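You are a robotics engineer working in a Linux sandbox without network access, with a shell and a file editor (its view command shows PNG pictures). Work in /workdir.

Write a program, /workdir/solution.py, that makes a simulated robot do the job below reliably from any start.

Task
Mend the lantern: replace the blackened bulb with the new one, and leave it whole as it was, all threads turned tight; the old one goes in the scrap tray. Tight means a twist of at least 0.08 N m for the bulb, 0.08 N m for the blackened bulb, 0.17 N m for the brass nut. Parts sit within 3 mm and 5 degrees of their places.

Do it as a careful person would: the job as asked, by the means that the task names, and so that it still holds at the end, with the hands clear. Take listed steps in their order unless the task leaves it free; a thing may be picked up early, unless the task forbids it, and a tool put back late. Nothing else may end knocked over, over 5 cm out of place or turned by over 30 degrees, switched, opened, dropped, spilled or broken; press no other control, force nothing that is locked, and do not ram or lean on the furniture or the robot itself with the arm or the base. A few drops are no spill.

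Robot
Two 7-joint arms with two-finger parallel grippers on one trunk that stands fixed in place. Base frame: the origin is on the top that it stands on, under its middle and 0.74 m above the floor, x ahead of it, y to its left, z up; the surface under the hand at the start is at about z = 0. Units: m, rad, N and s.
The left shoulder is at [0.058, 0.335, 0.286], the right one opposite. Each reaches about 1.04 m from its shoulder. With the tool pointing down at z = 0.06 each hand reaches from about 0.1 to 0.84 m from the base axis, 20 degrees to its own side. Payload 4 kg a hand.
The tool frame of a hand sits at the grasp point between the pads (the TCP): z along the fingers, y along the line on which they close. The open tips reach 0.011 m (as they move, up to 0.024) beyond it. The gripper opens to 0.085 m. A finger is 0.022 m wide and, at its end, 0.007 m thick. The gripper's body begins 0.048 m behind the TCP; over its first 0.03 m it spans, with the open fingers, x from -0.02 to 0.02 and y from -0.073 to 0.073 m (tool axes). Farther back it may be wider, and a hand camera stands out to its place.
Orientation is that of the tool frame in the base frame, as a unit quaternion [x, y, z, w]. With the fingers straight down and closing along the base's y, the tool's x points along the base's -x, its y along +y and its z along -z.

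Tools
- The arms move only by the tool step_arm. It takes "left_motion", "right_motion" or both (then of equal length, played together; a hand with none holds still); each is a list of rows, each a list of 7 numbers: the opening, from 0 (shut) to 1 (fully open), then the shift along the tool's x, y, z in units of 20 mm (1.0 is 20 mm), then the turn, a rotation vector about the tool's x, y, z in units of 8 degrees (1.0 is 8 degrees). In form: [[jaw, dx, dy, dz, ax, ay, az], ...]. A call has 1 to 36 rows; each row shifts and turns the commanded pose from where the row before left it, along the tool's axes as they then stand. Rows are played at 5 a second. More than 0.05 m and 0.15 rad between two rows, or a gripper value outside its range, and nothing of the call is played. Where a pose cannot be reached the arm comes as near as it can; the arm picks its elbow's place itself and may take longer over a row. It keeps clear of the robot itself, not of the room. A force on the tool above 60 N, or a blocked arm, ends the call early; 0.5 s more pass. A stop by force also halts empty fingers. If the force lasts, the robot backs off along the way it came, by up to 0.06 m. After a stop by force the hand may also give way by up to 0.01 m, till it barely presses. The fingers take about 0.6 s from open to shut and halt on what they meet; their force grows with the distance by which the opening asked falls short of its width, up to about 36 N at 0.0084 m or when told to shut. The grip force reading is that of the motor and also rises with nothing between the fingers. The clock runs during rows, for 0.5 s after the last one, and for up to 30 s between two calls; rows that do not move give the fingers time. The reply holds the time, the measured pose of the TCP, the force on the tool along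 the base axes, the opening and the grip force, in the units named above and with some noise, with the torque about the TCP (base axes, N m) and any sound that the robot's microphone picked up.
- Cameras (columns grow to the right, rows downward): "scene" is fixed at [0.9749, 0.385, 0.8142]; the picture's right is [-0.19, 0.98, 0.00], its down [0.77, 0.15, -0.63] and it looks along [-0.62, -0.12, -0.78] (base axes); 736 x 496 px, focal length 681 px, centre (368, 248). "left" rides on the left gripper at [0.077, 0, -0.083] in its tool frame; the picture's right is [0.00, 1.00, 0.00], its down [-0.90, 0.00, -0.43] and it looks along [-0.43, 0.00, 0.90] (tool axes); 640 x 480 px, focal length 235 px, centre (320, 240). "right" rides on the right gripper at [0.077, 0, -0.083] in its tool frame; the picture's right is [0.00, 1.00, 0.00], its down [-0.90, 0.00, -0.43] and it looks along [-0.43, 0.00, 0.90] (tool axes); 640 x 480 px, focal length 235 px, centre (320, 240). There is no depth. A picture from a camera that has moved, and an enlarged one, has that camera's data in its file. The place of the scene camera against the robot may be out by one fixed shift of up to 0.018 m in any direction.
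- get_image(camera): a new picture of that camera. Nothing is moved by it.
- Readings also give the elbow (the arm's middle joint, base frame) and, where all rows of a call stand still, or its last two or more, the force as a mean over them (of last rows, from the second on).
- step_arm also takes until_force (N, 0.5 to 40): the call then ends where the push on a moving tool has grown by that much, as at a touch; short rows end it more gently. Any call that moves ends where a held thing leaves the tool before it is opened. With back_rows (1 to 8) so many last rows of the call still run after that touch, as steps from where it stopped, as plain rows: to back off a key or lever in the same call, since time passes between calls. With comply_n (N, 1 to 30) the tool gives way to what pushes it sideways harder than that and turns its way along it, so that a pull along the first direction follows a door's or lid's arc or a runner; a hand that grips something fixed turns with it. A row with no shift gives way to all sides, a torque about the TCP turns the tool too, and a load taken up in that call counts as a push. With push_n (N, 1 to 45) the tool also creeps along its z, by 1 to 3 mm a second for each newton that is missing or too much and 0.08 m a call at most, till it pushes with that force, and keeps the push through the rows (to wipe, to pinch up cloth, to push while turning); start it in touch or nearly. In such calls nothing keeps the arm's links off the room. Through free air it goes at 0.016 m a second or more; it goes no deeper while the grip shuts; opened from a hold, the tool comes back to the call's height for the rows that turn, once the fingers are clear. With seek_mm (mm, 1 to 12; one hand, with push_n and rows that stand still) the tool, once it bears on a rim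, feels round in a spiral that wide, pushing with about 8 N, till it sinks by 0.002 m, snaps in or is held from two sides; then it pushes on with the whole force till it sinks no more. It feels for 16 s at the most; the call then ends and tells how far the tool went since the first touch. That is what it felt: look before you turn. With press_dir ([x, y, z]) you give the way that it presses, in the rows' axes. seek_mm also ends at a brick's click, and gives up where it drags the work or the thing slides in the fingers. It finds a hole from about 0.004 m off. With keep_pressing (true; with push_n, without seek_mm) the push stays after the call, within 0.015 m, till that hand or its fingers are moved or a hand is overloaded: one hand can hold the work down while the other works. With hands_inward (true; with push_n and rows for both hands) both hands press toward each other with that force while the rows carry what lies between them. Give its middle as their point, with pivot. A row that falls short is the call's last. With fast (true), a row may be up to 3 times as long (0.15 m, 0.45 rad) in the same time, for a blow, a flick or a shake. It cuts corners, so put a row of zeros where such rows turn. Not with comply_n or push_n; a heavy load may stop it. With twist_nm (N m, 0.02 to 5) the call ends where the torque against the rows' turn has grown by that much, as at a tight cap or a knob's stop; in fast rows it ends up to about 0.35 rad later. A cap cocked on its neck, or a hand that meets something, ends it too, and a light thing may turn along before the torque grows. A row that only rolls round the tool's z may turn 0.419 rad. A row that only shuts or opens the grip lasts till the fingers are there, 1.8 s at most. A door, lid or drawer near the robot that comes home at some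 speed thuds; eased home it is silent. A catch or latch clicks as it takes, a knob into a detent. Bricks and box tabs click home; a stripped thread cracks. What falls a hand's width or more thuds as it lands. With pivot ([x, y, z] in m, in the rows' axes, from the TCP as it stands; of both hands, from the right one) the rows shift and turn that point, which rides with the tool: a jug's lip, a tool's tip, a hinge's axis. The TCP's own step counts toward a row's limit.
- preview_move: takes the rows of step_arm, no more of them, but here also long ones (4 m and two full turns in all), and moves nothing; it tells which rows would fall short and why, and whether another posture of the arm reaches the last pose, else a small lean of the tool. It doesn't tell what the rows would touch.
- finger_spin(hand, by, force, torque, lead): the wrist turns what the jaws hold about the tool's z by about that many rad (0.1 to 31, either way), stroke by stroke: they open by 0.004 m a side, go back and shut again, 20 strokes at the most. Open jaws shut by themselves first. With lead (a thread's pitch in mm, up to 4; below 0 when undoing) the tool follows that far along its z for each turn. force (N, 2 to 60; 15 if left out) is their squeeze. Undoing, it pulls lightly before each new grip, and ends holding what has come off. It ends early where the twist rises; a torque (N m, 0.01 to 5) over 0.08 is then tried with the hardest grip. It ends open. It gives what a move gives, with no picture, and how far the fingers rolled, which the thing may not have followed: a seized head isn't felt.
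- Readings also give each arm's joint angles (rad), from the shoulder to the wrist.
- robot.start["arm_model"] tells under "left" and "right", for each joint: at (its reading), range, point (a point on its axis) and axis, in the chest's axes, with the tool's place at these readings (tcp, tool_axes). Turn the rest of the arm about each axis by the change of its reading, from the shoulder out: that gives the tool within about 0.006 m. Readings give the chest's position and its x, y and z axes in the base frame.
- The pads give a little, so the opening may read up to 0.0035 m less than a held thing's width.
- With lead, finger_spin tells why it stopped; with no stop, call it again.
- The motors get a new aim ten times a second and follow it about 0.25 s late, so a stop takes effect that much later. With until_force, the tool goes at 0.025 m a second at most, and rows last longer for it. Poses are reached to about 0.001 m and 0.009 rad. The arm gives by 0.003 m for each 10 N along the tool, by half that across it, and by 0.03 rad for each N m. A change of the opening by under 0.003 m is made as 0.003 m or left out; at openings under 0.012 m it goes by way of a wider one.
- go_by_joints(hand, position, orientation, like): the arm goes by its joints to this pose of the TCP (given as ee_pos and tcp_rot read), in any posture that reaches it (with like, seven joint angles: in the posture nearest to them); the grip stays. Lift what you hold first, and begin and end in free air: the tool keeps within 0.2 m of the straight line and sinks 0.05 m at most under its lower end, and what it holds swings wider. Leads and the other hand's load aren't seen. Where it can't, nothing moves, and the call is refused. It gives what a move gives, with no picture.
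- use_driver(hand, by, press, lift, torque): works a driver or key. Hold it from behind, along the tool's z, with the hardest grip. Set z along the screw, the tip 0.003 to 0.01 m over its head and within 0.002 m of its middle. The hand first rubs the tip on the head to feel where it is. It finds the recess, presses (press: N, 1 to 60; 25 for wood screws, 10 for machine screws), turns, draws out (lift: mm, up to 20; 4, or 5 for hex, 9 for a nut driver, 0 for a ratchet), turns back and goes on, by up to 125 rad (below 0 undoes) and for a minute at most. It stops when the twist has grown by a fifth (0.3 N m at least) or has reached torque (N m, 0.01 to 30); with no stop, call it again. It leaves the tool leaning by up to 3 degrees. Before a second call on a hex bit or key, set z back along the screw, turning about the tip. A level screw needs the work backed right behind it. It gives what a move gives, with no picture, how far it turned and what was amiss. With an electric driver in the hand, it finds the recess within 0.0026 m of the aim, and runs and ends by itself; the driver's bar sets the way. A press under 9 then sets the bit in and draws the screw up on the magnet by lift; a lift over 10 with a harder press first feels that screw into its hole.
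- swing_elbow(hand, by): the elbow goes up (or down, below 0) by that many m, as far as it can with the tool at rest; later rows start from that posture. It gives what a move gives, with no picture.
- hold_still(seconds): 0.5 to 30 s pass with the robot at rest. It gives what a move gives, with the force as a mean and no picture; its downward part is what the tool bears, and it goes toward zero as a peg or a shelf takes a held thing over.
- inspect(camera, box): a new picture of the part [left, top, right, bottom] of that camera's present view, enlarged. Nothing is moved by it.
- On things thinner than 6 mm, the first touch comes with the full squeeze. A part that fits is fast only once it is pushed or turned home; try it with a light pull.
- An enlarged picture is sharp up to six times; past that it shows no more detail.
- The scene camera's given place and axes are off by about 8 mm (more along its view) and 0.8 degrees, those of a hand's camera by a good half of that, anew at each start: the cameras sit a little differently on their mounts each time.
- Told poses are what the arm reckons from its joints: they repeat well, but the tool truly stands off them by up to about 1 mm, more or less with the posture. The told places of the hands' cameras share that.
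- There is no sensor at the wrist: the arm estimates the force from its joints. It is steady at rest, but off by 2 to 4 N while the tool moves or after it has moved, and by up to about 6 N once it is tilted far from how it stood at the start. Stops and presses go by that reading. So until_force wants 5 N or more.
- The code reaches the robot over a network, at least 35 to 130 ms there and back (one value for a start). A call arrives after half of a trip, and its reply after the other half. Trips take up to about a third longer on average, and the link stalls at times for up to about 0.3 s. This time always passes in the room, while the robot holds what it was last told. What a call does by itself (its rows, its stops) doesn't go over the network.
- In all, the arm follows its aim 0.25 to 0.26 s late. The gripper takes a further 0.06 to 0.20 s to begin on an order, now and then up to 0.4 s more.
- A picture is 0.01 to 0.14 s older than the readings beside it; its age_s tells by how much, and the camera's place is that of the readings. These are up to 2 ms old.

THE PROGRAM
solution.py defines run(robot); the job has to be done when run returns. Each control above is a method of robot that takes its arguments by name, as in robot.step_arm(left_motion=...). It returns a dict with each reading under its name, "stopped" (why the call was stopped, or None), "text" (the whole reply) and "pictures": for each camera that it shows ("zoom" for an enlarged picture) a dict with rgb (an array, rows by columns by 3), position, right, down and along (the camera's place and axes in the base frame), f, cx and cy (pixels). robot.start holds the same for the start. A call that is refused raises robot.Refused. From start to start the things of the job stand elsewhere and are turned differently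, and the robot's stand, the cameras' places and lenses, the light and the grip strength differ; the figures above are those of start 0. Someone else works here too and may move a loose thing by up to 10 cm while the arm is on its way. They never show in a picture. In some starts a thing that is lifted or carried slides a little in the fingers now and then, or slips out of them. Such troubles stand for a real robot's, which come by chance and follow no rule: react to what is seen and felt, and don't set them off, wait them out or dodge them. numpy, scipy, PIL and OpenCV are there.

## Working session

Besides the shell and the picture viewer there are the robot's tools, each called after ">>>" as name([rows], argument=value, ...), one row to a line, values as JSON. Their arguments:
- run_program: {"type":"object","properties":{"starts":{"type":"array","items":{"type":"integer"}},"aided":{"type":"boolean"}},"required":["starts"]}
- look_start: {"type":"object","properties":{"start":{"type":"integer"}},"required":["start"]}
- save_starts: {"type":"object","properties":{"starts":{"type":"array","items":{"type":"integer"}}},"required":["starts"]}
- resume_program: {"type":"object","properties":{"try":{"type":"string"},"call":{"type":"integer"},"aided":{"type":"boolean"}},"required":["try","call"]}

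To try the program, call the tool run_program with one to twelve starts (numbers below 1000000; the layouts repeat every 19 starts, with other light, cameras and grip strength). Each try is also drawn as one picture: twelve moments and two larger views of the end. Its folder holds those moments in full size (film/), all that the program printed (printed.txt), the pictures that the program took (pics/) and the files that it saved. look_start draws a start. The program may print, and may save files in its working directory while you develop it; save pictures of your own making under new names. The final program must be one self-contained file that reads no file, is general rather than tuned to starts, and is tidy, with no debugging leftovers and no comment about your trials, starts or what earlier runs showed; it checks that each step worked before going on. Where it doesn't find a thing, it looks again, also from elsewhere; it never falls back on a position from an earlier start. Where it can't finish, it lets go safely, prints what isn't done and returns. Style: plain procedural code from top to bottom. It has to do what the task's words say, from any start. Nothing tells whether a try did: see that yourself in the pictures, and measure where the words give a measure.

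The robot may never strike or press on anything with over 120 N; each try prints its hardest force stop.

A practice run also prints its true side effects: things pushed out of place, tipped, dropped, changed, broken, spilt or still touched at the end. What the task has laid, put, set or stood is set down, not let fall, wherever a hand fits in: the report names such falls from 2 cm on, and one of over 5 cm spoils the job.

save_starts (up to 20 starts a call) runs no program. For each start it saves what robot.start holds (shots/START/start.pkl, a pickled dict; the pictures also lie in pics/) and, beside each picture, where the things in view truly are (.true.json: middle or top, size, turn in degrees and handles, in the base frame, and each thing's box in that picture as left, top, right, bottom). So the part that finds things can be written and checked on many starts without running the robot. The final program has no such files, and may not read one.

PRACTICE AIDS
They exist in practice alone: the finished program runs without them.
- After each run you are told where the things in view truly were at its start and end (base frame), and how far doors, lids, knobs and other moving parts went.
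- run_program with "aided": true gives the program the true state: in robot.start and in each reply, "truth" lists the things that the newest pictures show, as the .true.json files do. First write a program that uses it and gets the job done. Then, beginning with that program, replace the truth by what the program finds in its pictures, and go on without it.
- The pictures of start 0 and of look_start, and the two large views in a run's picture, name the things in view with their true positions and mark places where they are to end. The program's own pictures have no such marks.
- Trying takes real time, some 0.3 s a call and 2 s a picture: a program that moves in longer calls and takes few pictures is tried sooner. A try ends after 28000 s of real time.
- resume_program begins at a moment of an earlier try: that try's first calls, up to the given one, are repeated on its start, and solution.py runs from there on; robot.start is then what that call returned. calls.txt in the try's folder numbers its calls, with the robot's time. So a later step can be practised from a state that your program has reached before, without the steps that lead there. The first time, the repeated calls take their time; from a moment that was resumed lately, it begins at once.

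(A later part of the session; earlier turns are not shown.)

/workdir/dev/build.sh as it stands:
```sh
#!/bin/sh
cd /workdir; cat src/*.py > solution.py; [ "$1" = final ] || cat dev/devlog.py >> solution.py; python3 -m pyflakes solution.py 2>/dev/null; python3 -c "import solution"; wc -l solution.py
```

```bash
cd /workdir; cat src/60_nuts.py
```

```text
# ---------------------------------------------------------------- the nuts

def stance(top, heading):
    """The leaning pose whose fingertips hold the nut with this top, beside the cage."""
    axes = attitude(heading, NUT_LEAN)
    return top - 0.005 * UP - NUT_DEPTH * axes[:, 2], axes


def plan_nut(top):
    """The hand that turns a nut, the headings it sweeps between, and where the nut waits on the dish."""
    outward = heading_of(top - state["lantern"])
    for hand in (state["main"], state["helper"]):
        bearing = heading_of(top - shoulder(hand))
        for side in sorted((1, -1), key=lambda each: np.cos(outward + each * NUT_SWEEP[1:].mean() - bearing)):
            nearest, near, far = outward + side * NUT_SWEEP
            if all(arm_spans(hand, *stance(top, heading)) for heading in (near, far)):
                waiting = at_height(state["lantern"] + 0.074 * unit(outward + side * np.radians(38)), NUT_TOP - TAB_THICKNESS)
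                return dict(hand=hand, stud=top, nearest=nearest, near=near, far=far, waiting=waiting, radius=NUT_RADIUS, height=0.0)
    raise Trouble("a nut is out of reach")


def see_nut(nut, guess, reach=0.01):
    """The nut's top as the hand sees it near a guess; its size in the picture gives its distance."""
    for _ in range(2):
        view = look(nut["hand"], guess, reach + 0.018)
        for top, radius in nuts_in(view, guess, reach):
            return view["place"] + (top - view["place"]) * nut["radius"] / radius, top, radius
    raise Slipped("a nut is not where it should be")


def on_stud(nut):
    return nut["stud"] + nut["height"] * UP


def measure_nut(nut):
    """How far the nut stands over its tight place."""
    keep_elbow_up(nut["hand"])
    move(nut["hand"], *stance(on_stud(nut), nut["far"]), NUT_CLEAR)
    top = see_nut(nut, on_stud(nut))[0]
    if gap(top, nut["stud"]) > 0.003:
        raise Slipped("a nut is off its stud")
    nut["height"] = float(np.clip(top[2] - NUT_TOP, 0, NUT_THREAD))
    return top[2] - NUT_TOP


def stroke_nut(nut, way, count):
    """Turn the nut by gripping, sweeping and going back open; way is 1 to undo it and -1 to do it up."""
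    hand, headings = nut["hand"], np.linspace(*sorted((nut["near"], nut["far"]))[::way], 4)
    sweep = [stance(on_stud(nut), heading) for heading in headings]
    stroke = [(*each, NUT_GRIP) for each in sweep] + [(*each, NUT_CLEAR) for each in sweep[::-1]]
    for first in range(0, count, 4):
        move(hand, *sweep[0], NUT_CLEAR)
        follow(hand, stroke * min(4, count - first), start=sweep[0])


def roll_nut(nut, way, count):
    """Spin the loose nut by drawing one pad along it and the other one back, a sixth of a turn at most each time."""
    hand, heading = nut["hand"], (2 * nut["near"] + nut["far"]) / 3
    place, axes = stance(on_stud(nut), heading)
    out, aside = unit(heading), 0.0034 * way * unit(heading + np.pi / 2)
    corners = [(0.009, -1), (0.003, -1), (-0.003, -1), (-0.003, 1), (0.003, 1), (0.009, 1)]
    loop, home = [(place + a * out + b * aside, axes, NUT_ROLL) for a, b in corners], place + 0.009 * out
    move(hand, place, axes, NUT_CLEAR)
    for first in range(0, count, 5):
        move(hand, home, axes, NUT_ROLL)
        follow(hand, loop * min(5, count - first) + [(home, axes, NUT_ROLL)], start=(home, axes))
    move(hand, place, axes, NUT_CLEAR)


def note_hold(nut, top):
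    place, axes = pose(nut["hand"])
    nut["held"] = axes.T @ (top - place)


def grip_nut(nut, top):
    note_hold(nut, top)
    grip(nut["hand"], NUT_SQUEEZE, 2 * NUT_RADIUS, lattice((-0.013, -0.013, 0.012), (0.013, 0.013, 0.032)))


def held_top(nut):
    place, axes = pose(nut["hand"])
    return place + axes @ nut["held"]


def lifts_off(nut):
    """Pull lightly at the held nut; if it is still on its thread, let it go."""
    hand = nut["hand"]
    start = pose(hand)[0]
    if not rise(hand, 0.005, longest=0.0013, until_force=8) and pose(hand)[0][2] > start[2] + 0.003:
        return True
    let_go(hand, NUT_CLEAR)
    del nut["lying"]
    return False


def reach_round_nut(nut):
    """Bring the open fingers down round the nut on its stud."""
    hand = nut["hand"]
    let_go(hand, NUT_CLEAR)
    travel(hand, *stance(on_stud(nut), nut["far"]), above=0.03)
    close_in(hand, *stance(see_nut(nut, on_stud(nut))[1], nut["far"]))


def undo_nut(nut):
    """Turn the nut off its thread; it ends in the fingers just over its stud, or lies loose there."""
    hand = nut["hand"]
    if not state["mount"][hand].any():
        nut["stud"] = min(calibrate(hand), key=lambda top: gap(top, nut["stud"]))
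    reach_round_nut(nut)
    if nut["height"] == 0:
        _, nut["stud"], nut["radius"] = see_nut(nut, nut["stud"])
    stroke_nut(nut, 1, 4)
    measure_nut(nut)
    for _ in range(4):
        if nut["height"] < NUT_THREAD - 0.002:
            roll_nut(nut, 1, int(5.5 * (NUT_THREAD - 0.001 - nut["height"]) / NUT_PITCH))
            measure_nut(nut)
    for _ in range(12):
        stroke_nut(nut, 1, int(np.clip(16 * (NUT_THREAD - nut["height"]) / NUT_PITCH + 2, 4, 32)))
        nut["lying"] = on_stud(nut)
        measure_nut(nut)
        move(hand, *stance(on_stud(nut), nut["far"]))
        grip_nut(nut, on_stud(nut))
        if lifts_off(nut):
            return
    raise Trouble("a nut does not come off")


def stance_at(nut, top):
    """The deepest grip on the nut anywhere on the dish, with the hand beside what stands in its middle and over the stud."""
    hand, outward = nut["hand"], heading_of(top - state["lantern"])
    side = np.copysign(1, wrap((nut["near"] + nut["far"]) / 2 - outward))
    heights, points, grips = height_map(0.0, ["dish"]), hand_points(NUT_CLEAR), []
    for heading in outward + side * np.radians([21, -21, 0, 32, -32, 42, -42, 63, -63, 90, -90]):
        for shift in (0.0, 0.0035, 0.007):
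            place, axes = stance(top + shift * unit(heading), heading)
            x, y, z = axes.T @ (at_height(nut["stud"], STUD_TOP) - place)
            lift = max(0.0, tip_reach(NUT_CLEAR) + 0.001 - z) if abs(x) < 0.015 and 0.012 < abs(y) < 0.029 else 0.0
            if arm_spans(hand, place, axes) and headroom(heights, hand, points, place + lift * UP, axes) >= 0:
                grips.append((lift + 0.3 * shift, (place + lift * UP, axes)))
    if not grips:
        raise NoWay("a nut lies out of reach")
    return min(grips, key=lambda each: each[0])[1]


def fetch_nut(nut):
    """Find the loose nut and take hold of it."""
    def guesses_in(view, middle, reach):
        return [top for top, _ in nuts_in(view, middle, reach) if gap(top, other.get("lying", other["stud"])) > NUT_RADIUS]

    def sight(_, guess):
        travel(hand, *stance_at(nut, guess), above=0.025)
        return see_nut(nut, guess, 0.02)[0]

    hand, other = nut["hand"], next(each for each in state["nuts"] if each is not nut)
    let_go(hand, NUT_CLEAR)
    nut["lying"] = find(hand, "a nut", nut["lying"], guesses_in, sight)
    if nut["lying"][2] < nut["waiting"][2] - 0.0025:
        raise Trouble("a nut has fallen over")
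    close_in(hand, *stance_at(nut, nut["lying"]))
    grip_nut(nut, nut["lying"])
    if gap(nut["lying"], nut["stud"]) < 0.003 and not lifts_off(nut):
        raise Slipped("a nut is on its thread")


def carry_nut(nut, goal, heading):
    """Take the held nut to just above a place for its top, no higher than the stud makes it necessary."""
    hand = nut["hand"]
    first, way = facing(hand), []
    for top, turn in zip(np.linspace(held_top(nut), goal, 6), np.linspace(0, wrap(heading - first), 6)):
        least = NUT_TOP + np.interp(gap(top, nut["stud"]), (0.012, 0.04), (NUT_THREAD + 0.006, 0.002))
        axes = attitude(first + turn, NUT_LEAN)
        way.append((at_height(top, max(least, top[2] + 0.002)) - axes @ nut["held"], axes, NUT_SQUEEZE))
    try:
        if gap(held_top(nut), goal) < 0.06:
            follow(hand, way, longest=0.005)
        else:
            travel(hand, *way[-1][:2])
    finally:
        nut["lying"] = at_height(held_top(nut), NUT_TOP)


def park_nut(nut):
    """Lay the held nut on the dish."""
    hand = nut["hand"]
    carry_nut(nut, nut["waiting"], heading_and_swing(stance_at(nut, nut["waiting"])[1])[0])
    feel_down(hand, 0.015)
    let_go(hand, NUT_CLEAR)
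    rise(hand, 0.03)
    nut["lying"] = see_nut(nut, nut["waiting"])[0]


def clear_dish():
    """See that both nuts still lie out of the way, and lay back one that has been moved."""
    middle = at_height(state["lantern"], NUT_TOP - TAB_THICKNESS)
    take_turn(state["main"])
    tops = [top for top, _ in nuts_in(look_from_above(state["main"], middle, 0.24, DISH_RADIUS), middle, DISH_RADIUS)]
    strays = [top for top in tops if all(gap(top, nut["waiting"]) > 0.008 for nut in state["nuts"])]
    for nut in state["nuts"]:
        if strays and all(gap(top, nut["waiting"]) > 0.008 for top in tops):
            nut["lying"] = min(strays, key=lambda top: gap(top, nut["lying"]))
            take_turn(nut["hand"])
            fetch_nut(nut)
            park_nut(nut)
    take_turn(state["main"])


def set_on_stud(nut):
    """Lower the held nut till it sinks onto its stud; if it slides or tips in the fingers, or stays high, lay it back."""
    hand = nut["hand"]
    carry_nut(nut, on_stud(nut), nut["far"])
    top = see_nut(nut, held_top(nut), 0.014)[0]
    steady = np.linalg.norm(top - held_top(nut)) < 0.0045
    note_hold(nut, top)
    for _ in range(4):
        if steady:
            move_exactly(hand, pose(hand)[0] + on_stud(nut) - held_top(nut) + 0.006 * UP, attitude(nut["far"], NUT_LEAN))
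            feel_down(hand, 0.015)
            steady = np.linalg.norm(see_nut(nut, on_stud(nut))[0] - held_top(nut)) < 0.0018
            if steady and held_top(nut)[2] < on_stud(nut)[2] + 0.001:
                return
            rise(hand, 0.006, longest=0.002)
    note_hold(nut, see_nut(nut, held_top(nut), 0.014)[0] - 0.004 * UP)
    park_nut(nut)
    raise Misfit("a nut does not go onto its stud")


def start_nut(nut):
    """Fetch the nut from the dish and turn it till it has taken its thread."""
    fetch_nut(nut)
    nut["height"] = NUT_THREAD
    set_on_stud(nut)
    let_go(nut["hand"], NUT_CLEAR)
    for _ in range(4):
        stroke_nut(nut, -1, 12)
        if measure_nut(nut) < NUT_THREAD - 0.001:
            del nut["lying"]
            return
    raise Slipped("a nut does not take its thread")


def tighten_nut(nut):
    """Stroke on until the twist keeps coming. Only a nut's flats take much of it, so each sweep is wide and is finished."""
    hand, ends = nut["hand"], sorted((nut["nearest"], nut["far"]), reverse=True)
    sweep = [(*stance(on_stud(nut), heading), NUT_SQUEEZE) for heading in np.linspace(*ends, 9)]
    felt = []
    for _ in range(40):
        move(hand, *sweep[0][:2], NUT_CLEAR)
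        felt.append(follow(hand, sweep, start=sweep[0][:2], twist_nm=0.24))
        if felt[-1]:
            follow(hand, sweep[-1:], start=stance(on_stud(nut), facing(hand)))
        set_opening(hand, NUT_CLEAR)
        if sum(felt[-7:]) == 6:
            return
    raise Trouble("a nut does not get tight")


def do_up_nut(nut):
    for _ in range(5):
        roll_nut(nut, -1, int(7 * nut["height"] / NUT_PITCH) + 2)
        if measure_nut(nut) < 0.0005:
            break
    tighten_nut(nut)
    if measure_nut(nut) > 0.002:
        raise Trouble("a nut jams above its seat")
    rise(nut["hand"], 0.04)


def take_off_nut(index):
    nut = state["nuts"][index]
    take_turn(nut["hand"])
    (fetch_nut if "lying" in nut else undo_nut)(nut)
    park_nut(nut)


def put_back_nut(index):
    nut = state["nuts"][index]
    take_turn(nut["hand"])
    (start_nut if "lying" in nut else reach_round_nut)(nut)
    do_up_nut(nut)
```

```bash
cd /workdir; cp solution.py old/final_053_untested.py; cat dev/probe_head.py; dev/build.sh
```

```text
def restore(robot, path):
    keep = _pickle.load(open("/workdir/runs/" + path, "rb"))
    start = keep.pop("start"); state.update(keep)
    class R:
        def __getattr__(s, k): return getattr(robot, k)
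    state["robot"] = R(); state["robot"].start = start
    state["now"] = {**start, **dict(robot.start)}
1826 solution.py
```

>>> run_program(starts=[207,209,188,186,133,195,208,210,211,212,213,214], aided=true)

```text
start 207: the program ran to its end; ended at 1346 s after 592 calls; force stops 0; side effects: none; picture: runs/053_start207/film.png
truly, at the start (base frame, m): glass globe middle [0.247, -0.389, 0.103], turned -45.0 degrees; wire cage middle [0.247, -0.389, 0.12], turned -45.0 degrees; bulb middle [0.26, -0.567, 0.016], turned -107.0 degrees; brass nut middle [0.201, -0.342, 0.067], turned -45.0 degrees; brass nut middle [0.294, -0.436, 0.067], turned -45.0 degrees; blackened bulb middle [0.247, -0.389, 0.098], turned -45.0 degrees; scrap tray top [0.535, -0.459, 0.004], turned 136.0 degrees; leaflet middle [0.384, -0.144, 0.133], turned -55.0 degrees; bulb block middle [0.452, -0.574, 0.012], turned -46.0 degrees; scrap tray middle [0.535, -0.459, 0.015], turned -44.0 degrees
truly, at the end (base frame, m): glass globe middle [0.249, -0.389, 0.103], turned -48.0 degrees; wire cage middle [0.248, -0.388, 0.12], turned -45.0 degrees; bulb middle [0.247, -0.389, 0.098], turned -70.0 degrees; brass nut middle [0.201, -0.342, 0.067], turned -16.0 degrees; brass nut middle [0.294, -0.436, 0.067], turned 33.0 degrees; blackened bulb middle [0.535, -0.472, 0.021], turned -156.0 degrees; scrap tray top [0.535, -0.459, 0.004], turned 136.0 degrees; bulb block middle [0.452, -0.574, 0.012], turned -46.0 degrees; leaflet middle [0.384, -0.144, 0.133], turned -55.0 degrees; scrap tray middle [0.535, -0.459, 0.015], turned -44.0 degrees
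The lantern is mended.

start 209: the program ran to its end; ended at 858 s after 451 calls; force stops 0; side effects: none; picture: runs/053_start209/film.png
truly, at the start (base frame, m): glass globe middle [0.389, 0.248, 0.103], turned 45.0 degrees; wire cage middle [0.389, 0.248, 0.12], turned 45.0 degrees; bulb middle [0.488, 0.386, 0.016], turned 7.0 degrees; brass nut middle [0.342, 0.201, 0.067], turned 45.0 degrees; brass nut middle [0.436, 0.294, 0.067], turned 45.0 degrees; blackened bulb middle [0.389, 0.248, 0.098], turned 45.0 degrees; scrap tray top [0.567, 0.527, 0.004], turned -126.0 degrees; leaflet middle [0.277, 0.534, 0.133], turned 40.0 degrees; scrap tray middle [0.567, 0.527, 0.015], turned 54.0 degrees; bulb block middle [0.565, 0.313, 0.012], turned 70.0 degrees
truly, at the end (base frame, m): glass globe middle [0.263, 0.058, 0.029], turned -87.0 degrees; wire cage middle [0.718, 0.412, 0.064], turned 97.0 degrees; bulb middle [0.389, 0.248, 0.098], turned -63.0 degrees; brass nut middle [0.397, 0.321, 0.064], turned -119.0 degrees; blackened bulb middle [0.563, 0.517, 0.021], turned -14.0 degrees; scrap tray top [0.567, 0.527, 0.004], turned -126.0 degrees; leaflet middle [0.277, 0.534, 0.133], turned 40.0 degrees; scrap tray middle [0.567, 0.527, 0.015], turned 54.0 degrees
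Trying again: the left hand lost what it held.
Stopped: the globe is not to be seen. Not done: putting back the globe, putting back the cage, screwing the far nut tight, screwing the near nut tight.

start 188: the program ran to its end; ended at 1316 s after 595 calls; force stops 0; side effects: none; picture: runs/053_start188/film.png
truly, at the start (base frame, m): glass globe middle [0.247, -0.389, 0.103], turned -45.0 degrees; wire cage middle [0.247, -0.389, 0.12], turned -45.0 degrees; bulb middle [0.26, -0.567, 0.016], turned -107.0 degrees; brass nut middle [0.201, -0.342, 0.067], turned -45.0 degrees; brass nut middle [0.294, -0.436, 0.067], turned -45.0 degrees; blackened bulb middle [0.247, -0.389, 0.098], turned -45.0 degrees; scrap tray top [0.535, -0.459, 0.004], turned 136.0 degrees; leaflet middle [0.384, -0.144, 0.133], turned -55.0 degrees; bulb block middle [0.452, -0.574, 0.012], turned -46.0 degrees; scrap tray middle [0.535, -0.459, 0.015], turned -44.0 degrees
truly, at the end (base frame, m): glass globe middle [0.248, -0.389, 0.103], turned -48.0 degrees; wire cage middle [0.249, -0.389, 0.12], turned -45.0 degrees; bulb middle [0.247, -0.389, 0.098], turned -74.0 degrees; brass nut middle [0.201, -0.342, 0.067], turned -5.0 degrees; brass nut middle [0.294, -0.436, 0.067], turned 0.0 degrees; blackened bulb middle [0.531, -0.462, 0.021], turned -152.0 degrees; scrap tray top [0.535, -0.459, 0.004], turned 136.0 degrees; bulb block middle [0.452, -0.574, 0.012], turned -46.0 degrees; scrap tray middle [0.535, -0.459, 0.015], turned -44.0 degrees; leaflet middle [0.384, -0.144, 0.133], turned -55.0 degrees
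The lantern is mended.

start 186: the program ran to its end; ended at 1367 s after 619 calls; force stops 0; side effects: none; picture: runs/053_start186/film.png
truly, at the start (base frame, m): glass globe middle [0.247, -0.389, 0.103], turned -45.0 degrees; wire cage middle [0.247, -0.389, 0.12], turned -45.0 degrees; bulb middle [0.203, -0.575, 0.016], turned -179.0 degrees; brass nut middle [0.201, -0.342, 0.067], turned -45.0 degrees; brass nut middle [0.294, -0.436, 0.067], turned -45.0 degrees; blackened bulb middle [0.247, -0.389, 0.098], turned -45.0 degrees; scrap tray top [0.443, -0.472, 0.004], turned 134.0 degrees; bulb block middle [0.399, -0.633, 0.012], turned -55.0 degrees; scrap tray middle [0.443, -0.472, 0.015], turned -46.0 degrees; leaflet middle [0.487, -0.21, 0.133], turned -54.0 degrees
truly, at the end (base frame, m): glass globe middle [0.248, -0.39, 0.103], turned -48.0 degrees; wire cage middle [0.247, -0.389, 0.12], turned -45.0 degrees; bulb middle [0.247, -0.389, 0.098], turned -68.0 degrees; brass nut middle [0.201, -0.342, 0.067], turned -6.0 degrees; brass nut middle [0.294, -0.436, 0.067], turned 14.0 degrees; blackened bulb middle [0.436, -0.469, 0.021], turned 129.0 degrees; scrap tray top [0.443, -0.472, 0.004], turned 134.0 degrees; scrap tray middle [0.443, -0.472, 0.015], turned -46.0 degrees; bulb block middle [0.399, -0.633, 0.012], turned -55.0 degrees; leaflet middle [0.487, -0.21, 0.133], turned -54.0 degrees
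Trying again: the right hand missed its grip.
Trying again: the right hand lost what it held.
The lantern is mended.

start 133: the program ran to its end; ended at 1389 s after 691 calls; force stops 0; side effects: none; picture: runs/053_start133/film.png
truly, at the start (base frame, m): glass globe middle [0.389, 0.248, 0.103], turned 45.0 degrees; wire cage middle [0.389, 0.248, 0.12], turned 45.0 degrees; bulb middle [0.488, 0.386, 0.016], turned 7.0 degrees; brass nut middle [0.342, 0.201, 0.067], turned 45.0 degrees; brass nut middle [0.436, 0.294, 0.067], turned 45.0 degrees; blackened bulb middle [0.389, 0.248, 0.098], turned 45.0 degrees; scrap tray top [0.567, 0.527, 0.004], turned -126.0 degrees; leaflet middle [0.277, 0.534, 0.133], turned 40.0 degrees; bulb block middle [0.565, 0.313, 0.012], turned 70.0 degrees; scrap tray middle [0.567, 0.527, 0.015], turned 54.0 degrees
truly, at the end (base frame, m): glass globe middle [0.388, 0.248, 0.103], turned 44.0 degrees; wire cage middle [0.389, 0.247, 0.12], turned 45.0 degrees; bulb middle [0.389, 0.248, 0.098], turned -59.0 degrees; brass nut middle [0.342, 0.201, 0.067], turned 51.0 degrees; brass nut middle [0.436, 0.294, 0.067], turned -155.0 degrees; blackened bulb middle [0.565, 0.52, 0.021], turned -14.0 degrees; scrap tray top [0.567, 0.527, 0.004], turned -126.0 degrees; leaflet middle [0.277, 0.534, 0.133], turned 40.0 degrees; bulb block middle [0.565, 0.313, 0.012], turned 70.0 degrees; scrap tray middle [0.567, 0.527, 0.015], turned 54.0 degrees
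Trying again: the cage has slid or swung in the fingers.
The lantern is mended.

start 195: the program ran to its end; ended at 1304 s after 594 calls; force stops 0; side effects: none; picture: runs/053_start195/film.png
truly, at the start (base frame, m): glass globe middle [0.247, -0.389, 0.103], turned -45.0 degrees; wire cage middle [0.247, -0.389, 0.12], turned -45.0 degrees; bulb middle [0.383, -0.488, 0.016], turned -91.0 degrees; brass nut middle [0.201, -0.342, 0.067], turned -45.0 degrees; brass nut middle [0.294, -0.436, 0.067], turned -45.0 degrees; blackened bulb middle [0.247, -0.389, 0.098], turned -45.0 degrees; scrap tray top [0.527, -0.559, 0.004], turned 139.0 degrees; scrap tray middle [0.527, -0.559, 0.015], turned -41.0 degrees; leaflet middle [0.346, -0.12, 0.133], turned -51.0 degrees; bulb block middle [0.234, -0.609, 0.012], turned -45.0 degrees
truly, at the end (base frame, m): glass globe middle [0.247, -0.389, 0.103], turned -46.0 degrees; wire cage middle [0.248, -0.389, 0.12], turned -45.0 degrees; bulb middle [0.247, -0.389, 0.098], turned -80.0 degrees; brass nut middle [0.201, -0.342, 0.067], turned 166.0 degrees; brass nut middle [0.294, -0.436, 0.067], turned -158.0 degrees; blackened bulb middle [0.544, -0.569, 0.02], turned 122.0 degrees; scrap tray top [0.527, -0.559, 0.004], turned 139.0 degrees; leaflet middle [0.346, -0.12, 0.133], turned -51.0 degrees; bulb block middle [0.234, -0.609, 0.012], turned -45.0 degrees; scrap tray middle [0.527, -0.559, 0.015], turned -41.0 degrees
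The lantern is mended.

start 208: the program ran to its end; ended at 1276 s after 591 calls; force stops 0; side effects: none; picture: runs/053_start208/film.png
truly, at the start (base frame, m): glass globe middle [0.247, -0.389, 0.103], turned -45.0 degrees; wire cage middle [0.247, -0.389, 0.12], turned -45.0 degrees; bulb middle [0.356, -0.714, 0.016], turned -104.0 degrees; brass nut middle [0.201, -0.342, 0.067], turned -45.0 degrees; brass nut middle [0.294, -0.436, 0.067], turned -45.0 degrees; blackened bulb middle [0.247, -0.389, 0.098], turned -45.0 degrees; scrap tray top [0.449, -0.522, 0.004], turned 136.0 degrees; leaflet middle [0.52, -0.254, 0.133], turned -38.0 degrees; scrap tray middle [0.449, -0.522, 0.015], turned -44.0 degrees; bulb block middle [0.319, -0.625, 0.012], turned -28.0 degrees
truly, at the end (base frame, m): glass globe middle [0.247, -0.39, 0.103], turned -45.0 degrees; wire cage middle [0.248, -0.389, 0.12], turned -45.0 degrees; bulb middle [0.247, -0.389, 0.098], turned -78.0 degrees; brass nut middle [0.201, -0.342, 0.067], turned -47.0 degrees; brass nut middle [0.294, -0.436, 0.067], turned 50.0 degrees; blackened bulb middle [0.449, -0.516, 0.02], turned 114.0 degrees; scrap tray top [0.449, -0.522, 0.004], turned 136.0 degrees; leaflet middle [0.52, -0.254, 0.133], turned -38.0 degrees; scrap tray middle [0.449, -0.522, 0.015], turned -44.0 degrees; bulb block middle [0.319, -0.625, 0.012], turned -28.0 degrees
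The lantern is mended.

start 210: the program ran to its end; ended at 1325 s after 581 calls; force stops 0; side effects: none; picture: runs/053_start210/film.png
truly, at the start (base frame, m): glass globe middle [0.247, -0.389, 0.103], turned -45.0 degrees; wire cage middle [0.247, -0.389, 0.12], turned -45.0 degrees; bulb middle [0.363, -0.708, 0.016], turned -67.0 degrees; brass nut middle [0.201, -0.342, 0.067], turned -45.0 degrees; brass nut middle [0.294, -0.436, 0.067], turned -45.0 degrees; blackened bulb middle [0.247, -0.389, 0.098], turned -45.0 degrees; scrap tray top [0.439, -0.519, 0.004], turned 121.0 degrees; scrap tray middle [0.439, -0.519, 0.015], turned -59.0 degrees; leaflet middle [0.56, -0.22, 0.133], turned -41.0 degrees; bulb block middle [0.291, -0.6, 0.012], turned -41.0 degrees
truly, at the end (base frame, m): glass globe middle [0.248, -0.389, 0.103], turned -49.0 degrees; wire cage middle [0.247, -0.389, 0.12], turned -45.0 degrees; bulb middle [0.247, -0.389, 0.098], turned -87.0 degrees; brass nut middle [0.201, -0.342, 0.067], turned -45.0 degrees; brass nut middle [0.294, -0.436, 0.067], turned 5.0 degrees; blackened bulb middle [0.436, -0.519, 0.021], turned 117.0 degrees; scrap tray top [0.439, -0.519, 0.004], turned 121.0 degrees; scrap tray middle [0.439, -0.519, 0.015], turned -59.0 degrees; bulb block middle [0.291, -0.6, 0.012], turned -41.0 degrees; leaflet middle [0.56, -0.22, 0.133], turned -41.0 degrees
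The lantern is mended.

start 211: the program ran to its end; ended at 1313 s after 616 calls; force stops 0; side effects: none; picture: runs/053_start211/film.png
truly, at the start (base frame, m): glass globe middle [0.247, -0.389, 0.103], turned -45.0 degrees; wire cage middle [0.247, -0.389, 0.12], turned -45.0 degrees; bulb middle [0.359, -0.549, 0.016], turned -19.0 degrees; brass nut middle [0.201, -0.342, 0.067], turned -45.0 degrees; brass nut middle [0.294, -0.436, 0.067], turned -45.0 degrees; blackened bulb middle [0.247, -0.389, 0.098], turned -45.0 degrees; scrap tray top [0.493, -0.608, 0.004], turned 137.0 degrees; leaflet middle [0.39, -0.189, 0.133], turned -55.0 degrees; scrap tray middle [0.493, -0.608, 0.015], turned -43.0 degrees; bulb block middle [0.267, -0.618, 0.012], turned -44.0 degrees
truly, at the end (base frame, m): glass globe middle [0.246, -0.389, 0.103], turned -45.0 degrees; wire cage middle [0.248, -0.389, 0.12], turned -45.0 degrees; bulb middle [0.247, -0.389, 0.098], turned -116.0 degrees; brass nut middle [0.201, -0.342, 0.067], turned 130.0 degrees; brass nut middle [0.294, -0.436, 0.067], turned 23.0 degrees; blackened bulb middle [0.484, -0.613, 0.021], turned 132.0 degrees; scrap tray top [0.493, -0.608, 0.004], turned 137.0 degrees; leaflet middle [0.39, -0.189, 0.133], turned -55.0 degrees; bulb block middle [0.267, -0.618, 0.012], turned -44.0 degrees; scrap tray middle [0.493, -0.608, 0.015], turned -43.0 degrees
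Trying again: a nut does not go onto its stud.
The lantern is mended.

start 212: the program ran to its end; ended at 1041 s after 492 calls; force stops 0; side effects: none; picture: runs/053_start212/film.png
truly, at the start (base frame, m): glass globe middle [0.247, -0.389, 0.103], turned -45.0 degrees; wire cage middle [0.247, -0.389, 0.12], turned -45.0 degrees; bulb middle [0.311, -0.692, 0.016], turned -134.0 degrees; brass nut middle [0.294, -0.436, 0.067], turned -45.0 degrees; blackened bulb middle [0.247, -0.389, 0.098], turned -45.0 degrees; scrap tray top [0.525, -0.533, 0.004], turned 103.0 degrees; leaflet middle [0.406, -0.124, 0.133], turned -38.0 degrees; scrap tray middle [0.525, -0.533, 0.015], turned -77.0 degrees; bulb block middle [0.38, -0.641, 0.012], turned -50.0 degrees
truly, at the end (base frame, m): glass globe middle [0.247, -0.388, 0.103], turned -51.0 degrees; wire cage middle [0.247, -0.388, 0.12], turned -45.0 degrees; bulb middle [0.247, -0.389, 0.098], turned -100.0 degrees; brass nut middle [0.238, -0.317, 0.064], turned 58.0 degrees; brass nut middle [0.286, -0.45, 0.066], turned 158.0 degrees; blackened bulb middle [0.529, -0.539, 0.021], turned -74.0 degrees; scrap tray top [0.525, -0.533, 0.004], turned 103.0 degrees; leaflet middle [0.406, -0.124, 0.133], turned -38.0 degrees; bulb block middle [0.38, -0.641, 0.012], turned -50.0 degrees; scrap tray middle [0.525, -0.533, 0.015], turned -77.0 degrees
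Trying again: the right hand lost what it held.
Trying again: the right hand lost what it held.
Trying again: the right hand lost what it held.
Stopped: a nut is not to be seen. Not done: screwing the far nut tight, screwing the near nut tight.

start 213: the program ran to its end; ended at 1350 s after 620 calls; force stops 0; side effects: none; picture: runs/053_start213/film.png
truly, at the start (base frame, m): glass globe middle [0.247, -0.389, 0.103], turned -45.0 degrees; wire cage middle [0.247, -0.389, 0.12], turned -45.0 degrees; bulb middle [0.425, -0.669, 0.016], turned -6.0 degrees; brass nut middle [0.201, -0.342, 0.067], turned -45.0 degrees; brass nut middle [0.294, -0.436, 0.067], turned -45.0 degrees; blackened bulb middle [0.247, -0.389, 0.098], turned -45.0 degrees; scrap tray top [0.463, -0.517, 0.004], turned 140.0 degrees; leaflet middle [0.418, -0.147, 0.133], turned -56.0 degrees; bulb block middle [0.299, -0.57, 0.012], turned -82.0 degrees; scrap tray middle [0.463, -0.517, 0.015], turned -40.0 degrees
truly, at the end (base frame, m): glass globe middle [0.248, -0.388, 0.103], turned -46.0 degrees; wire cage middle [0.248, -0.389, 0.12], turned -45.0 degrees; bulb middle [0.247, -0.389, 0.098], turned -109.0 degrees; brass nut middle [0.201, -0.342, 0.067], turned 94.0 degrees; brass nut middle [0.294, -0.436, 0.067], turned 7.0 degrees; blackened bulb middle [0.444, -0.509, 0.02], turned -59.0 degrees; scrap tray top [0.463, -0.517, 0.004], turned 140.0 degrees; bulb block middle [0.299, -0.57, 0.012], turned -82.0 degrees; scrap tray middle [0.463, -0.517, 0.015], turned -40.0 degrees; leaflet middle [0.418, -0.147, 0.133], turned -56.0 degrees
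Trying again: the right hand missed its grip.
The lantern is mended.

start 214: the program ran to its end; ended at 1382 s after 667 calls; force stops 0; side effects: none; picture: runs/053_start214/film.png
truly, at the start (base frame, m): glass globe middle [0.247, -0.389, 0.103], turned -45.0 degrees; wire cage middle [0.247, -0.389, 0.12], turned -45.0 degrees; bulb middle [0.383, -0.488, 0.016], turned -91.0 degrees; brass nut middle [0.201, -0.342, 0.067], turned -45.0 degrees; brass nut middle [0.294, -0.436, 0.067], turned -45.0 degrees; blackened bulb middle [0.247, -0.389, 0.098], turned -45.0 degrees; scrap tray top [0.527, -0.559, 0.004], turned 139.0 degrees; leaflet middle [0.346, -0.12, 0.133], turned -51.0 degrees; scrap tray middle [0.527, -0.559, 0.015], turned -41.0 degrees; bulb block middle [0.234, -0.609, 0.012], turned -45.0 degrees
truly, at the end (base frame, m): glass globe middle [0.248, -0.389, 0.103], turned -48.0 degrees; wire cage middle [0.248, -0.389, 0.12], turned -44.0 degrees; bulb middle [0.247, -0.389, 0.098], turned -67.0 degrees; brass nut middle [0.201, -0.342, 0.067], turned 134.0 degrees; brass nut middle [0.294, -0.436, 0.067], turned 62.0 degrees; blackened bulb middle [0.539, -0.554, 0.021], turned -62.0 degrees; scrap tray top [0.527, -0.559, 0.004], turned 139.0 degrees; leaflet middle [0.346, -0.12, 0.133], turned -51.0 degrees; bulb block middle [0.234, -0.609, 0.012], turned -45.0 degrees; scrap tray middle [0.527, -0.559, 0.015], turned -41.0 degrees
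Trying again: the cage has slid or swung in the fingers.
The lantern is mended.
```

```bash
cd /workdir; grep -n "^##\|RAISE" runs/053_start209/log.txt; awk '/## put_back_globe/{f=1} f' runs/053_start209/log.txt | cut -c1-260 | head -70
```

```text
1:## prepare at call 0 t0
30:## take_off_nut at call 41 t35
98:## take_off_nut at call 97 t187
173:## take_off_cage at call 160 t364
189:## take_off_globe at call 177 t389
203:## scrap_old_bulb at call 192 t412
257:## fit_new_bulb at call 248 t584
322:## put_back_globe at call 312 t752
342:  RAISE put_back_globe Slipped('the left hand lost what it held') ['put_back_globe', 'travel_to_any', 'try_travel', 'follow']
344:## put_back_globe at call 334 t773
356:  RAISE sight_globe Slipped('the globe is not where it should be')
370:  RAISE sight_globe Slipped('the globe is not where it should be')
373:  RAISE sight_globe Slipped('the globe is not where it should be')
384:  RAISE sight_globe Slipped('the globe is not where it should be')
454:  RAISE find Trouble('the globe is not to be seen')
455:  RAISE put_back_globe Trouble('the globe is not to be seen') ['wrapped', 'put_back_globe', 'wrapped', 'find']
## put_back_globe at call 312 t752
314 try_travel<travel_to_any<look_from_above l t753 390.3 248.0 204.8 y152 l0 F[ 0  0 -1] M-0.14 w50.8/0 e4 q[ 0.1  0.2 -0.2  2.   0.   1.   0.2]
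315 try_travel<travel_to_any<look_from_above l t754 313.5 266.8 239.0 y166 l0 F[ 0  0 -2] M-0.02 w50.8/0 e1 q[ 0.1 -0.  -0.2  2.1 -0.   1.   0. ]
316 pic
317 set_opening<let_go<put_back_globe l t756 314.0 266.7 238.9 y166 l0 F[ 0  0 -2] M-0.04 w80.8/0 e1
319 try_travel<travel_to_any<look_from_above l t758 120.5 115.5 159.8 y106 l1 F[0 0 0] M-0.11 w80.8/0 e5 q[ 0.6  0.1 -0.7  2.4  0.1  0.7 -0.1]
320 pic
  = sight_globe [0.1397 0.04   0.076 ]
  = find [0.1397 0.04   0.076 ]
322 try_travel<travel_to_any<reach_over l t760 139.0 40.0 141.2 y105 l0 F[-1  1  0] M0.01 w80.8/0 e13 q[ 0.8  0.3 -0.6  2.2  0.3  0.7 -0.3]
323 try_travel<travel_to_any<reach_over l t760 140.3 40.3 122.6 y105 l0 F[-1  0  1] M0.24 w80.8/0 e14 q[ 0.8  0.4 -0.6  2.2  0.3  0.6 -0.4]
324 pic
325 close_in<put_back_globe l t761 139.3 39.2 122.7 y105 l0 F[-1  0  0] M0.21 w80.8/0 e14
326 close_in<put_back_globe l t764 139.5 40.0 71.8 y105 l0 F[0 0 0] M0.07 w80.8/0 e14
327 set_opening<grip<grip_cover l t765 139.6 40.2 71.7 y105 l0 F[0 0 0] M0.06 w57.1/21 e14
328 lift_off_table<put_back_globe l t767 140.0 40.0 99.9 y105 l0 F[-1  0 -2] M-0.28 w57.1/21 e14 {globe [139  40  75] y-16 t0 hand[-0.1  0.8 24.9]}
330 try_travel<travel_to_any<put_back_globe l t768 139.7 40.5 107.5 y105 l0 F[-1  0 -2] M-0.33 w57.1/21 e14 q[ 0.8  0.4 -0.6  2.2  0.4  0.6 -0.4] {globe [139  41  83] y-16 t0 hand[-0.5  0.4 24.5]}
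331 try_travel<travel_to_any<put_back_globe l t770 268.9 91.9 161.4 y131 l0 F[-1 -1  0] M-0.02 w52.5/0 e10 q[ 0.4  0.3 -0.5  2.1  0.2  0.8 -0.2] !row 5 (left hand): the held thing left the tool {globe [263  58  29] y-87 t90}
332 set_opening<let_go<leave l t771 268.8 91.9 161.4 y131 l0 F[-1 -1  0] M-0.03 w80.4/0 e10
333 leave<put_back_globe l t772 269.1 92.0 211.9 y131 l0 F[ 0  0 -1] M-0.13 w80.4/0 e7
  RAISE put_back_globe Slipped('the left hand lost what it held') ['put_back_globe', 'travel_to_any', 'try_travel', 'follow']
334 _run_code<_run_module_as_main l t773 269.0 92.1 211.4 y131 l0 F[ 0  0 -1] M-0.13 w80.4/0 e7 q[ 0.4  0.2 -0.5  2.   0.1  1.  -0.1]
## put_back_globe at call 334 t773
336 try_travel<travel_to_any<look_from_above l t775 313.5 267.1 240.2 y166 l0 F[-1  0 -1] M-0.27 w80.4/0 e1 q[ 0.  -0.  -0.2  2.1 -0.   1.   0. ]
337 pic
338 set_opening<let_go<put_back_globe l t776 313.6 266.8 240.1 y166 l0 F[ 0  0 -1] M-0.28 w80.4/0 e1
340 try_travel<travel_to_any<look_from_above l t778 217.6 149.7 159.7 y131 l1 F[0 0 0] M-0.01 w80.4/0 e5 q[ 0.4  0.1 -0.5  2.3  0.1  0.7 -0.1]
341 pic
  = sight_globe [0.2714 0.0677 0.076 ]
343 try_travel<travel_to_any<look_from_above l t779 223.6 127.5 159.9 y129 l0 F[0 0 0] M-0.17 w80.4/0 e6 q[ 0.4  0.2 -0.5  2.3  0.1  0.7 -0.1]
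344 pic
  = sight_globe [0.242  0.0533 0.076 ]
346 try_travel<travel_to_any<look_from_above l t780 200.0 118.0 160.4 y123 l0 F[0 0 0] M0.04 w80.4/0 e6 q[ 0.5  0.1 -0.6  2.3  0.1  0.7 -0.1]
347 pic
  RAISE sight_globe Slipped('the globe is not where it should be')
349 try_travel<travel_to_any<look_from_above l t782 251.2 112.6 279.8 y131 l0 F[ 0  1 -2] M-0.19 w80.4/0 e1 q[ 0.3  0.  -0.5  1.9  0.   1.2  0. ]
350 pic
352 try_travel<travel_to_any<look_from_above l t784 242.8 278.4 159.4 y123 l0 F[-2  0  0] M0.10 w80.4/0 e0 q[ 0.1 -0.  -0.2  2.5 -0.   0.7  0.8]
353 pic
  = sight_globe [0.3189 0.2261 0.076 ]
355 try_travel<travel_to_any<look_from_above l t786 247.1 254.0 160.1 y158 l0 F[-1  0 -1] M-0.07 w80.4/0 e1 q[ 0.1 -0.  -0.3  2.4  0.   0.7  0. ]
356 pic
  = sight_globe [0.2934 0.233  0.076 ]
358 try_travel<travel_to_any<look_from_above l t788 246.8 294.5 160.1 y128 l0 F[-2  0  0] M-0.05 w80.4/0 e0 q[ 0.  -0.  -0.2  2.5 -0.   0.7  0.8]
359 pic
  = sight_globe [0.3232 0.2455 0.076 ]
361 try_travel<travel_to_any<look_from_above l t789 268.5 184.8 159.8 y145 l1 F[-1 -2  0] M-0.08 w80.4/0 e3 q[ 0.4  0.1 -0.2  2.3  0.   0.7 -0.1]
362 pic
  RAISE sight_globe Slipped('the globe is not where it should be')
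364 try_travel<travel_to_any<look_from_above l t791 233.5 118.5 160.6 y129 l0 F[0 1 0] M-0.02 w80.4/0 e5 q[ 0.6  0.2 -0.3  2.2  0.1  0.7 -0.1]
365 pic
  RAISE sight_globe Slipped('the globe is not where it should be')
367 try_travel<travel_to_any<look_from_above l t792 191.7 180.6 240.0 y131 l0 F[ 0 -1 -2] M-0.25 w80.4/0 e-5 q[ 0.5 -0.2 -0.3  2.2 -0.1  1.1  0.1]
368 pic
370 try_travel<travel_to_any<look_from_above l t794 281.1 183.2 159.8 y146 l0 F[-2  0  0] M-0.04 w80.4/0 e3 q[ 0.4  0.1 -0.2  2.3  0.1  0.7 -0.1]
371 pic
  = sight_globe [0.3821 0.1549 0.076 ]
373 try_travel<travel_to_any<look_from_above l t795 314.2 191.7 159.6 y151 l0 F[-1  0 -1] M-0.03 w80.4/0 e3 q[ 0.3  0.2 -0.2  2.2  0.   0.7 -0. ]
374 pic
  = sight_globe [0.3732 0.139  0.076 ]
376 try_travel<travel_to_any<look_from_above l t796 307.5 178.9 160.7 y149 l0 F[1 1 1] M-0.19 w80.4/0 e4 q[ 0.4  0.2 -0.2  2.2  0.1  0.8 -0.1]
377 pic
  RAISE sight_globe Slipped('the globe is not where it should be')
379 try_travel<travel_to_any<look_from_above l t797 231.2 215.0 159.2 y146 l0 F[ 0  0 -1] M-0.16 w80.4/0 e1 q[ 0.4  0.  -0.2  2.4  0.   0.7  0. ]
380 pic
  = sight_globe [0.298  0.1804 0.076 ]
382 try_travel<travel_to_any<look_from_above l t798 233.1 221.3 160.1 y147 l0 F[ 0 -1 -1] M-0.21 w80.4/0 e1 q[ 0.3  0.  -0.2  2.4 -0.   0.7  0. ]
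383 pic
  = sight_globe [0.2868 0.2136 0.076 ]
385 try_travel<travel_to_any<look_from_above l t800 245.2 278.3 160.0 y123 l0 F[-1  0 -1] M-0.08 w80.4/0 e1 q[ 0.2 -0.  -0.1  2.5 -0.   0.7  0.7]
```

```bash
cd /workdir; grep -n "^##\|RAISE" runs/053_start212/log.txt; awk '/## put_back_nut/{f=1} f' runs/053_start212/log.txt | cut -c1-260 | head -90
```

```text
1:## prepare at call 0 t0
30:## take_off_nut at call 41 t36
118:## take_off_nut at call 122 t247
197:## take_off_cage at call 190 t448
214:## take_off_globe at call 208 t475
225:  RAISE take_off_globe Slipped('the right hand lost what it held') ['lift_off_lantern', 'rise', 'move', 'follow']
227:## take_off_globe at call 220 t492
242:## scrap_old_bulb at call 236 t517
296:## fit_new_bulb at call 292 t692
366:## put_back_globe at call 361 t878
385:  RAISE put_back_globe Slipped('the right hand lost what it held') ['travel_to_any', 'try_travel', 'move', 'follow']
387:## put_back_globe at call 382 t901
413:## put_back_cage at call 409 t941
445:## put_back_nut at call 439 t979
456:  RAISE put_back_nut Slipped('the right hand lost what it held') ['start_nut', 'set_on_stud', 'carry_nut', 'follow']
458:## put_back_nut at call 449 t992
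470:  RAISE see_nut Slipped('a nut is not where it should be')
478:  RAISE see_nut Slipped('a nut is not where it should be')
486:  RAISE see_nut Slipped('a nut is not where it should be')
494:  RAISE see_nut Slipped('a nut is not where it should be')
495:  RAISE find Trouble('a nut is not to be seen')
496:  RAISE put_back_nut Trouble('a nut is not to be seen') ['start_nut', 'fetch_nut', 'wrapped', 'find']
## put_back_nut at call 439 t979
440 set_opening<let_go<fetch_nut r t981 245.3 -389.1 242.4 y-134 l0 F[-1  2  0] M0.02 w31.6/0 e-1
442 try_travel<travel_to_any<travel r t984 257.8 -466.2 208.0 y-62 l15 F[-1  4  1] M0.22 w31.6/0 e2 q[-0.5  0.2  0.3  2.1 -0.1  1.2  2.9]
443 try_travel<travel_to_any<travel r t985 257.8 -466.4 109.5 y-62 l15 F[ 1 -1  1] M0.17 w31.6/0 e3 q[-0.6  0.4  0.2  2.2 -0.2  0.8  3. ]
444 pic
  = see_nut ([ 0.2552 -0.4618  0.072 ], [ 0.2553 -0.4619  0.0716], 0.01239)
  = find [ 0.2552 -0.4618  0.072 ]
445 close_in<fetch_nut<start_nut r t986 257.4 -466.5 110.2 y-62 l15 F[1 1 1] M0.12 w31.6/0 e3
446 close_in<fetch_nut<start_nut r t987 257.4 -465.6 85.4 y-62 l15 F[0 2 0] M0.16 w31.6/0 e1
447 set_opening<grip<grip_nut r t988 257.4 -465.9 85.5 y-62 l15 F[0 2 0] M0.16 w24.8/39 e1
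448 carry_nut<set_on_stud<start_nut r t991 290.3 -443.6 100.3 y-84 l15 F[0 0 2] M0.03 w13.7/0 e0 !row 10 (right hand): the held thing left the tool {nut1 [ 285 -450   66] y159 t20 hand[-14.4  -5.8  31.7]}
  RAISE put_back_nut Slipped('the right hand lost what it held') ['start_nut', 'set_on_stud', 'carry_nut', 'follow']
449 _run_code<_run_module_as_main r t992 290.4 -443.5 100.2 y-84 l15 F[0 0 2] M0.03 w13.7/0 e-0 q[-0.6  0.4  0.1  2.3 -0.3  0.7  2.6]
## put_back_nut at call 449 t992
450 set_opening<let_go<fetch_nut r t994 290.4 -443.5 100.2 y-84 l15 F[0 0 2] M0.02 w31.6/0 e-0
452 try_travel<travel_to_any<travel r t995 290.4 -443.1 207.4 y-84 l15 F[0 0 0] M0.14 w31.6/0 e-0 q[-0.6  0.1  0.1  2.1 -0.2  1.1  2.5]
453 try_travel<travel_to_any<travel r t996 291.5 -444.1 206.4 y-71 l15 F[1 1 2] M0.08 w31.6/0 e-1 q[-0.6  0.2  0.   2.1 -0.2  1.1  2.6]
454 try_travel<travel_to_any<travel r t997 290.5 -444.4 113.8 y-71 l15 F[1 1 1] M0.12 w31.6/0 e-1 q[-0.6  0.4  0.   2.2 -0.2  0.8  2.7]
455 pic
  = see_nut ([ 0.287  -0.4636  0.0481], [ 0.2844 -0.4519  0.075 ], 0.01038)
457 try_travel<travel_to_any<travel r t999 290.3 -444.6 204.5 y-71 l15 F[0 1 1] M0.10 w31.6/0 e-1 q[-0.6  0.2  0.   2.1 -0.2  1.1  2.6]
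458 try_travel<travel_to_any<travel r t1000 286.5 -467.6 203.7 y-94 l15 F[ 2  0 -2] M0.21 w31.6/0 e0 q[-0.7  0.2  0.1  2.1 -0.2  1.1  2.4]
459 try_travel<travel_to_any<travel r t1002 287.4 -467.9 88.4 y-94 l15 F[0 4 9] M0.24 w32.0/0 e1 q[-0.7  0.4  0.1  2.3 -0.4  0.7  2.6] {nut1 [ 286 -450   66] y158 t23 hand[11.3 -2.6 26.3]}
460 pic
461 pic
  RAISE see_nut Slipped('a nut is not where it should be')
463 try_travel<travel_to_any<look_from_above r t1003 287.7 -468.6 202.1 y-94 l15 F[0 0 2] M0.18 w31.6/0 e0 q[-0.7  0.2  0.1  2.1 -0.2  1.1  2.4]
464 try_travel<travel_to_any<look_from_above r t1007 265.2 -427.3 280.4 y155 l0 F[-1  1  0] M-0.03 w31.6/0 e-1 q[-0.5 -0.2 -0.   2.1  0.   1.2  0. ]
465 pic
467 try_travel<travel_to_any<travel r t1011 285.0 -457.3 204.8 y-81 l15 F[1 1 1] M0.16 w31.6/0 e1 q[-0.6  0.2  0.1  2.1 -0.2  1.1  2.6]
468 try_travel<travel_to_any<travel r t1012 284.7 -456.8 113.6 y-81 l15 F[0 0 1] M0.03 w31.6/0 e1 q[-0.6  0.4  0.1  2.2 -0.3  0.8  2.7]
469 pic
470 pic
  RAISE see_nut Slipped('a nut is not where it should be')
472 try_travel<travel_to_any<look_from_above r t1014 284.5 -455.9 218.6 y-81 l15 F[1 1 2] M0.01 w31.6/0 e0 q[-0.6  0.1  0.1  2.1 -0.2  1.2  2.6]
473 try_travel<travel_to_any<look_from_above r t1018 184.6 -389.7 240.6 y155 l0 F[2 0 1] M0.16 w31.6/0 e6 q[-0.7 -0.4 -0.1  2.3 -0.1  1.2  0.1]
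474 pic
476 try_travel<travel_to_any<travel r t1022 283.9 -456.5 218.8 y-81 l15 F[1 1 0] M0.00 w31.6/0 e1 q[-0.5  0.1  0.2  2.1 -0.2  1.2  2.6]
477 try_travel<travel_to_any<travel r t1023 284.6 -456.6 112.7 y-81 l15 F[ 0  1 -1] M0.08 w31.6/0 e2 q[-0.6  0.4  0.1  2.2 -0.3  0.8  2.7]
478 pic
479 pic
  RAISE see_nut Slipped('a nut is not where it should be')
481 try_travel<travel_to_any<look_from_above r t1025 284.2 -456.6 204.9 y-81 l15 F[-1  0  2] M0.08 w31.6/0 e1 q[-0.6  0.2  0.2  2.1 -0.2  1.1  2.6]
482 try_travel<travel_to_any<look_from_above r t1028 302.2 -444.6 339.3 y155 l0 F[1 1 1] M0.06 w31.6/0 e-2 q[-0.3 -0.1  0.1  1.8  0.   1.4 -0. ]
483 pic
485 try_travel<travel_to_any<travel r t1033 284.8 -457.5 204.7 y-80 l15 F[0 0 3] M0.22 w31.6/0 e1 q[-0.6  0.2  0.2  2.1 -0.2  1.1  2.6]
486 try_travel<travel_to_any<travel r t1034 284.3 -457.7 112.7 y-81 l15 F[1 0 1] M0.18 w31.6/0 e2 q[-0.6  0.4  0.1  2.2 -0.3  0.8  2.7]
487 pic
488 pic
  RAISE see_nut Slipped('a nut is not where it should be')
  RAISE find Trouble('a nut is not to be seen')
  RAISE put_back_nut Trouble('a nut is not to be seen') ['start_nut', 'fetch_nut', 'wrapped', 'find']
489 set_opening<let_go<stand_clear r t1035 284.5 -457.6 113.2 y-81 l15 F[1 0 1] M0.17 w43.6/0 e2
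491 try_travel<travel_to_any<withdraw r t1037 283.8 -457.2 202.8 y-81 l15 F[0 1 2] M0.12 w43.6/0 e1 q[-0.6  0.2  0.2  2.1 -0.2  1.1  2.6]
492 try_travel<travel_to_any<withdraw r t1040 357.9 -450.0 379.9 y158 l0 F[0 0 2] M0.21 w43.6/0 e-1 q[-0.2  0.   0.2  1.6 -0.   1.5  0. ]
```

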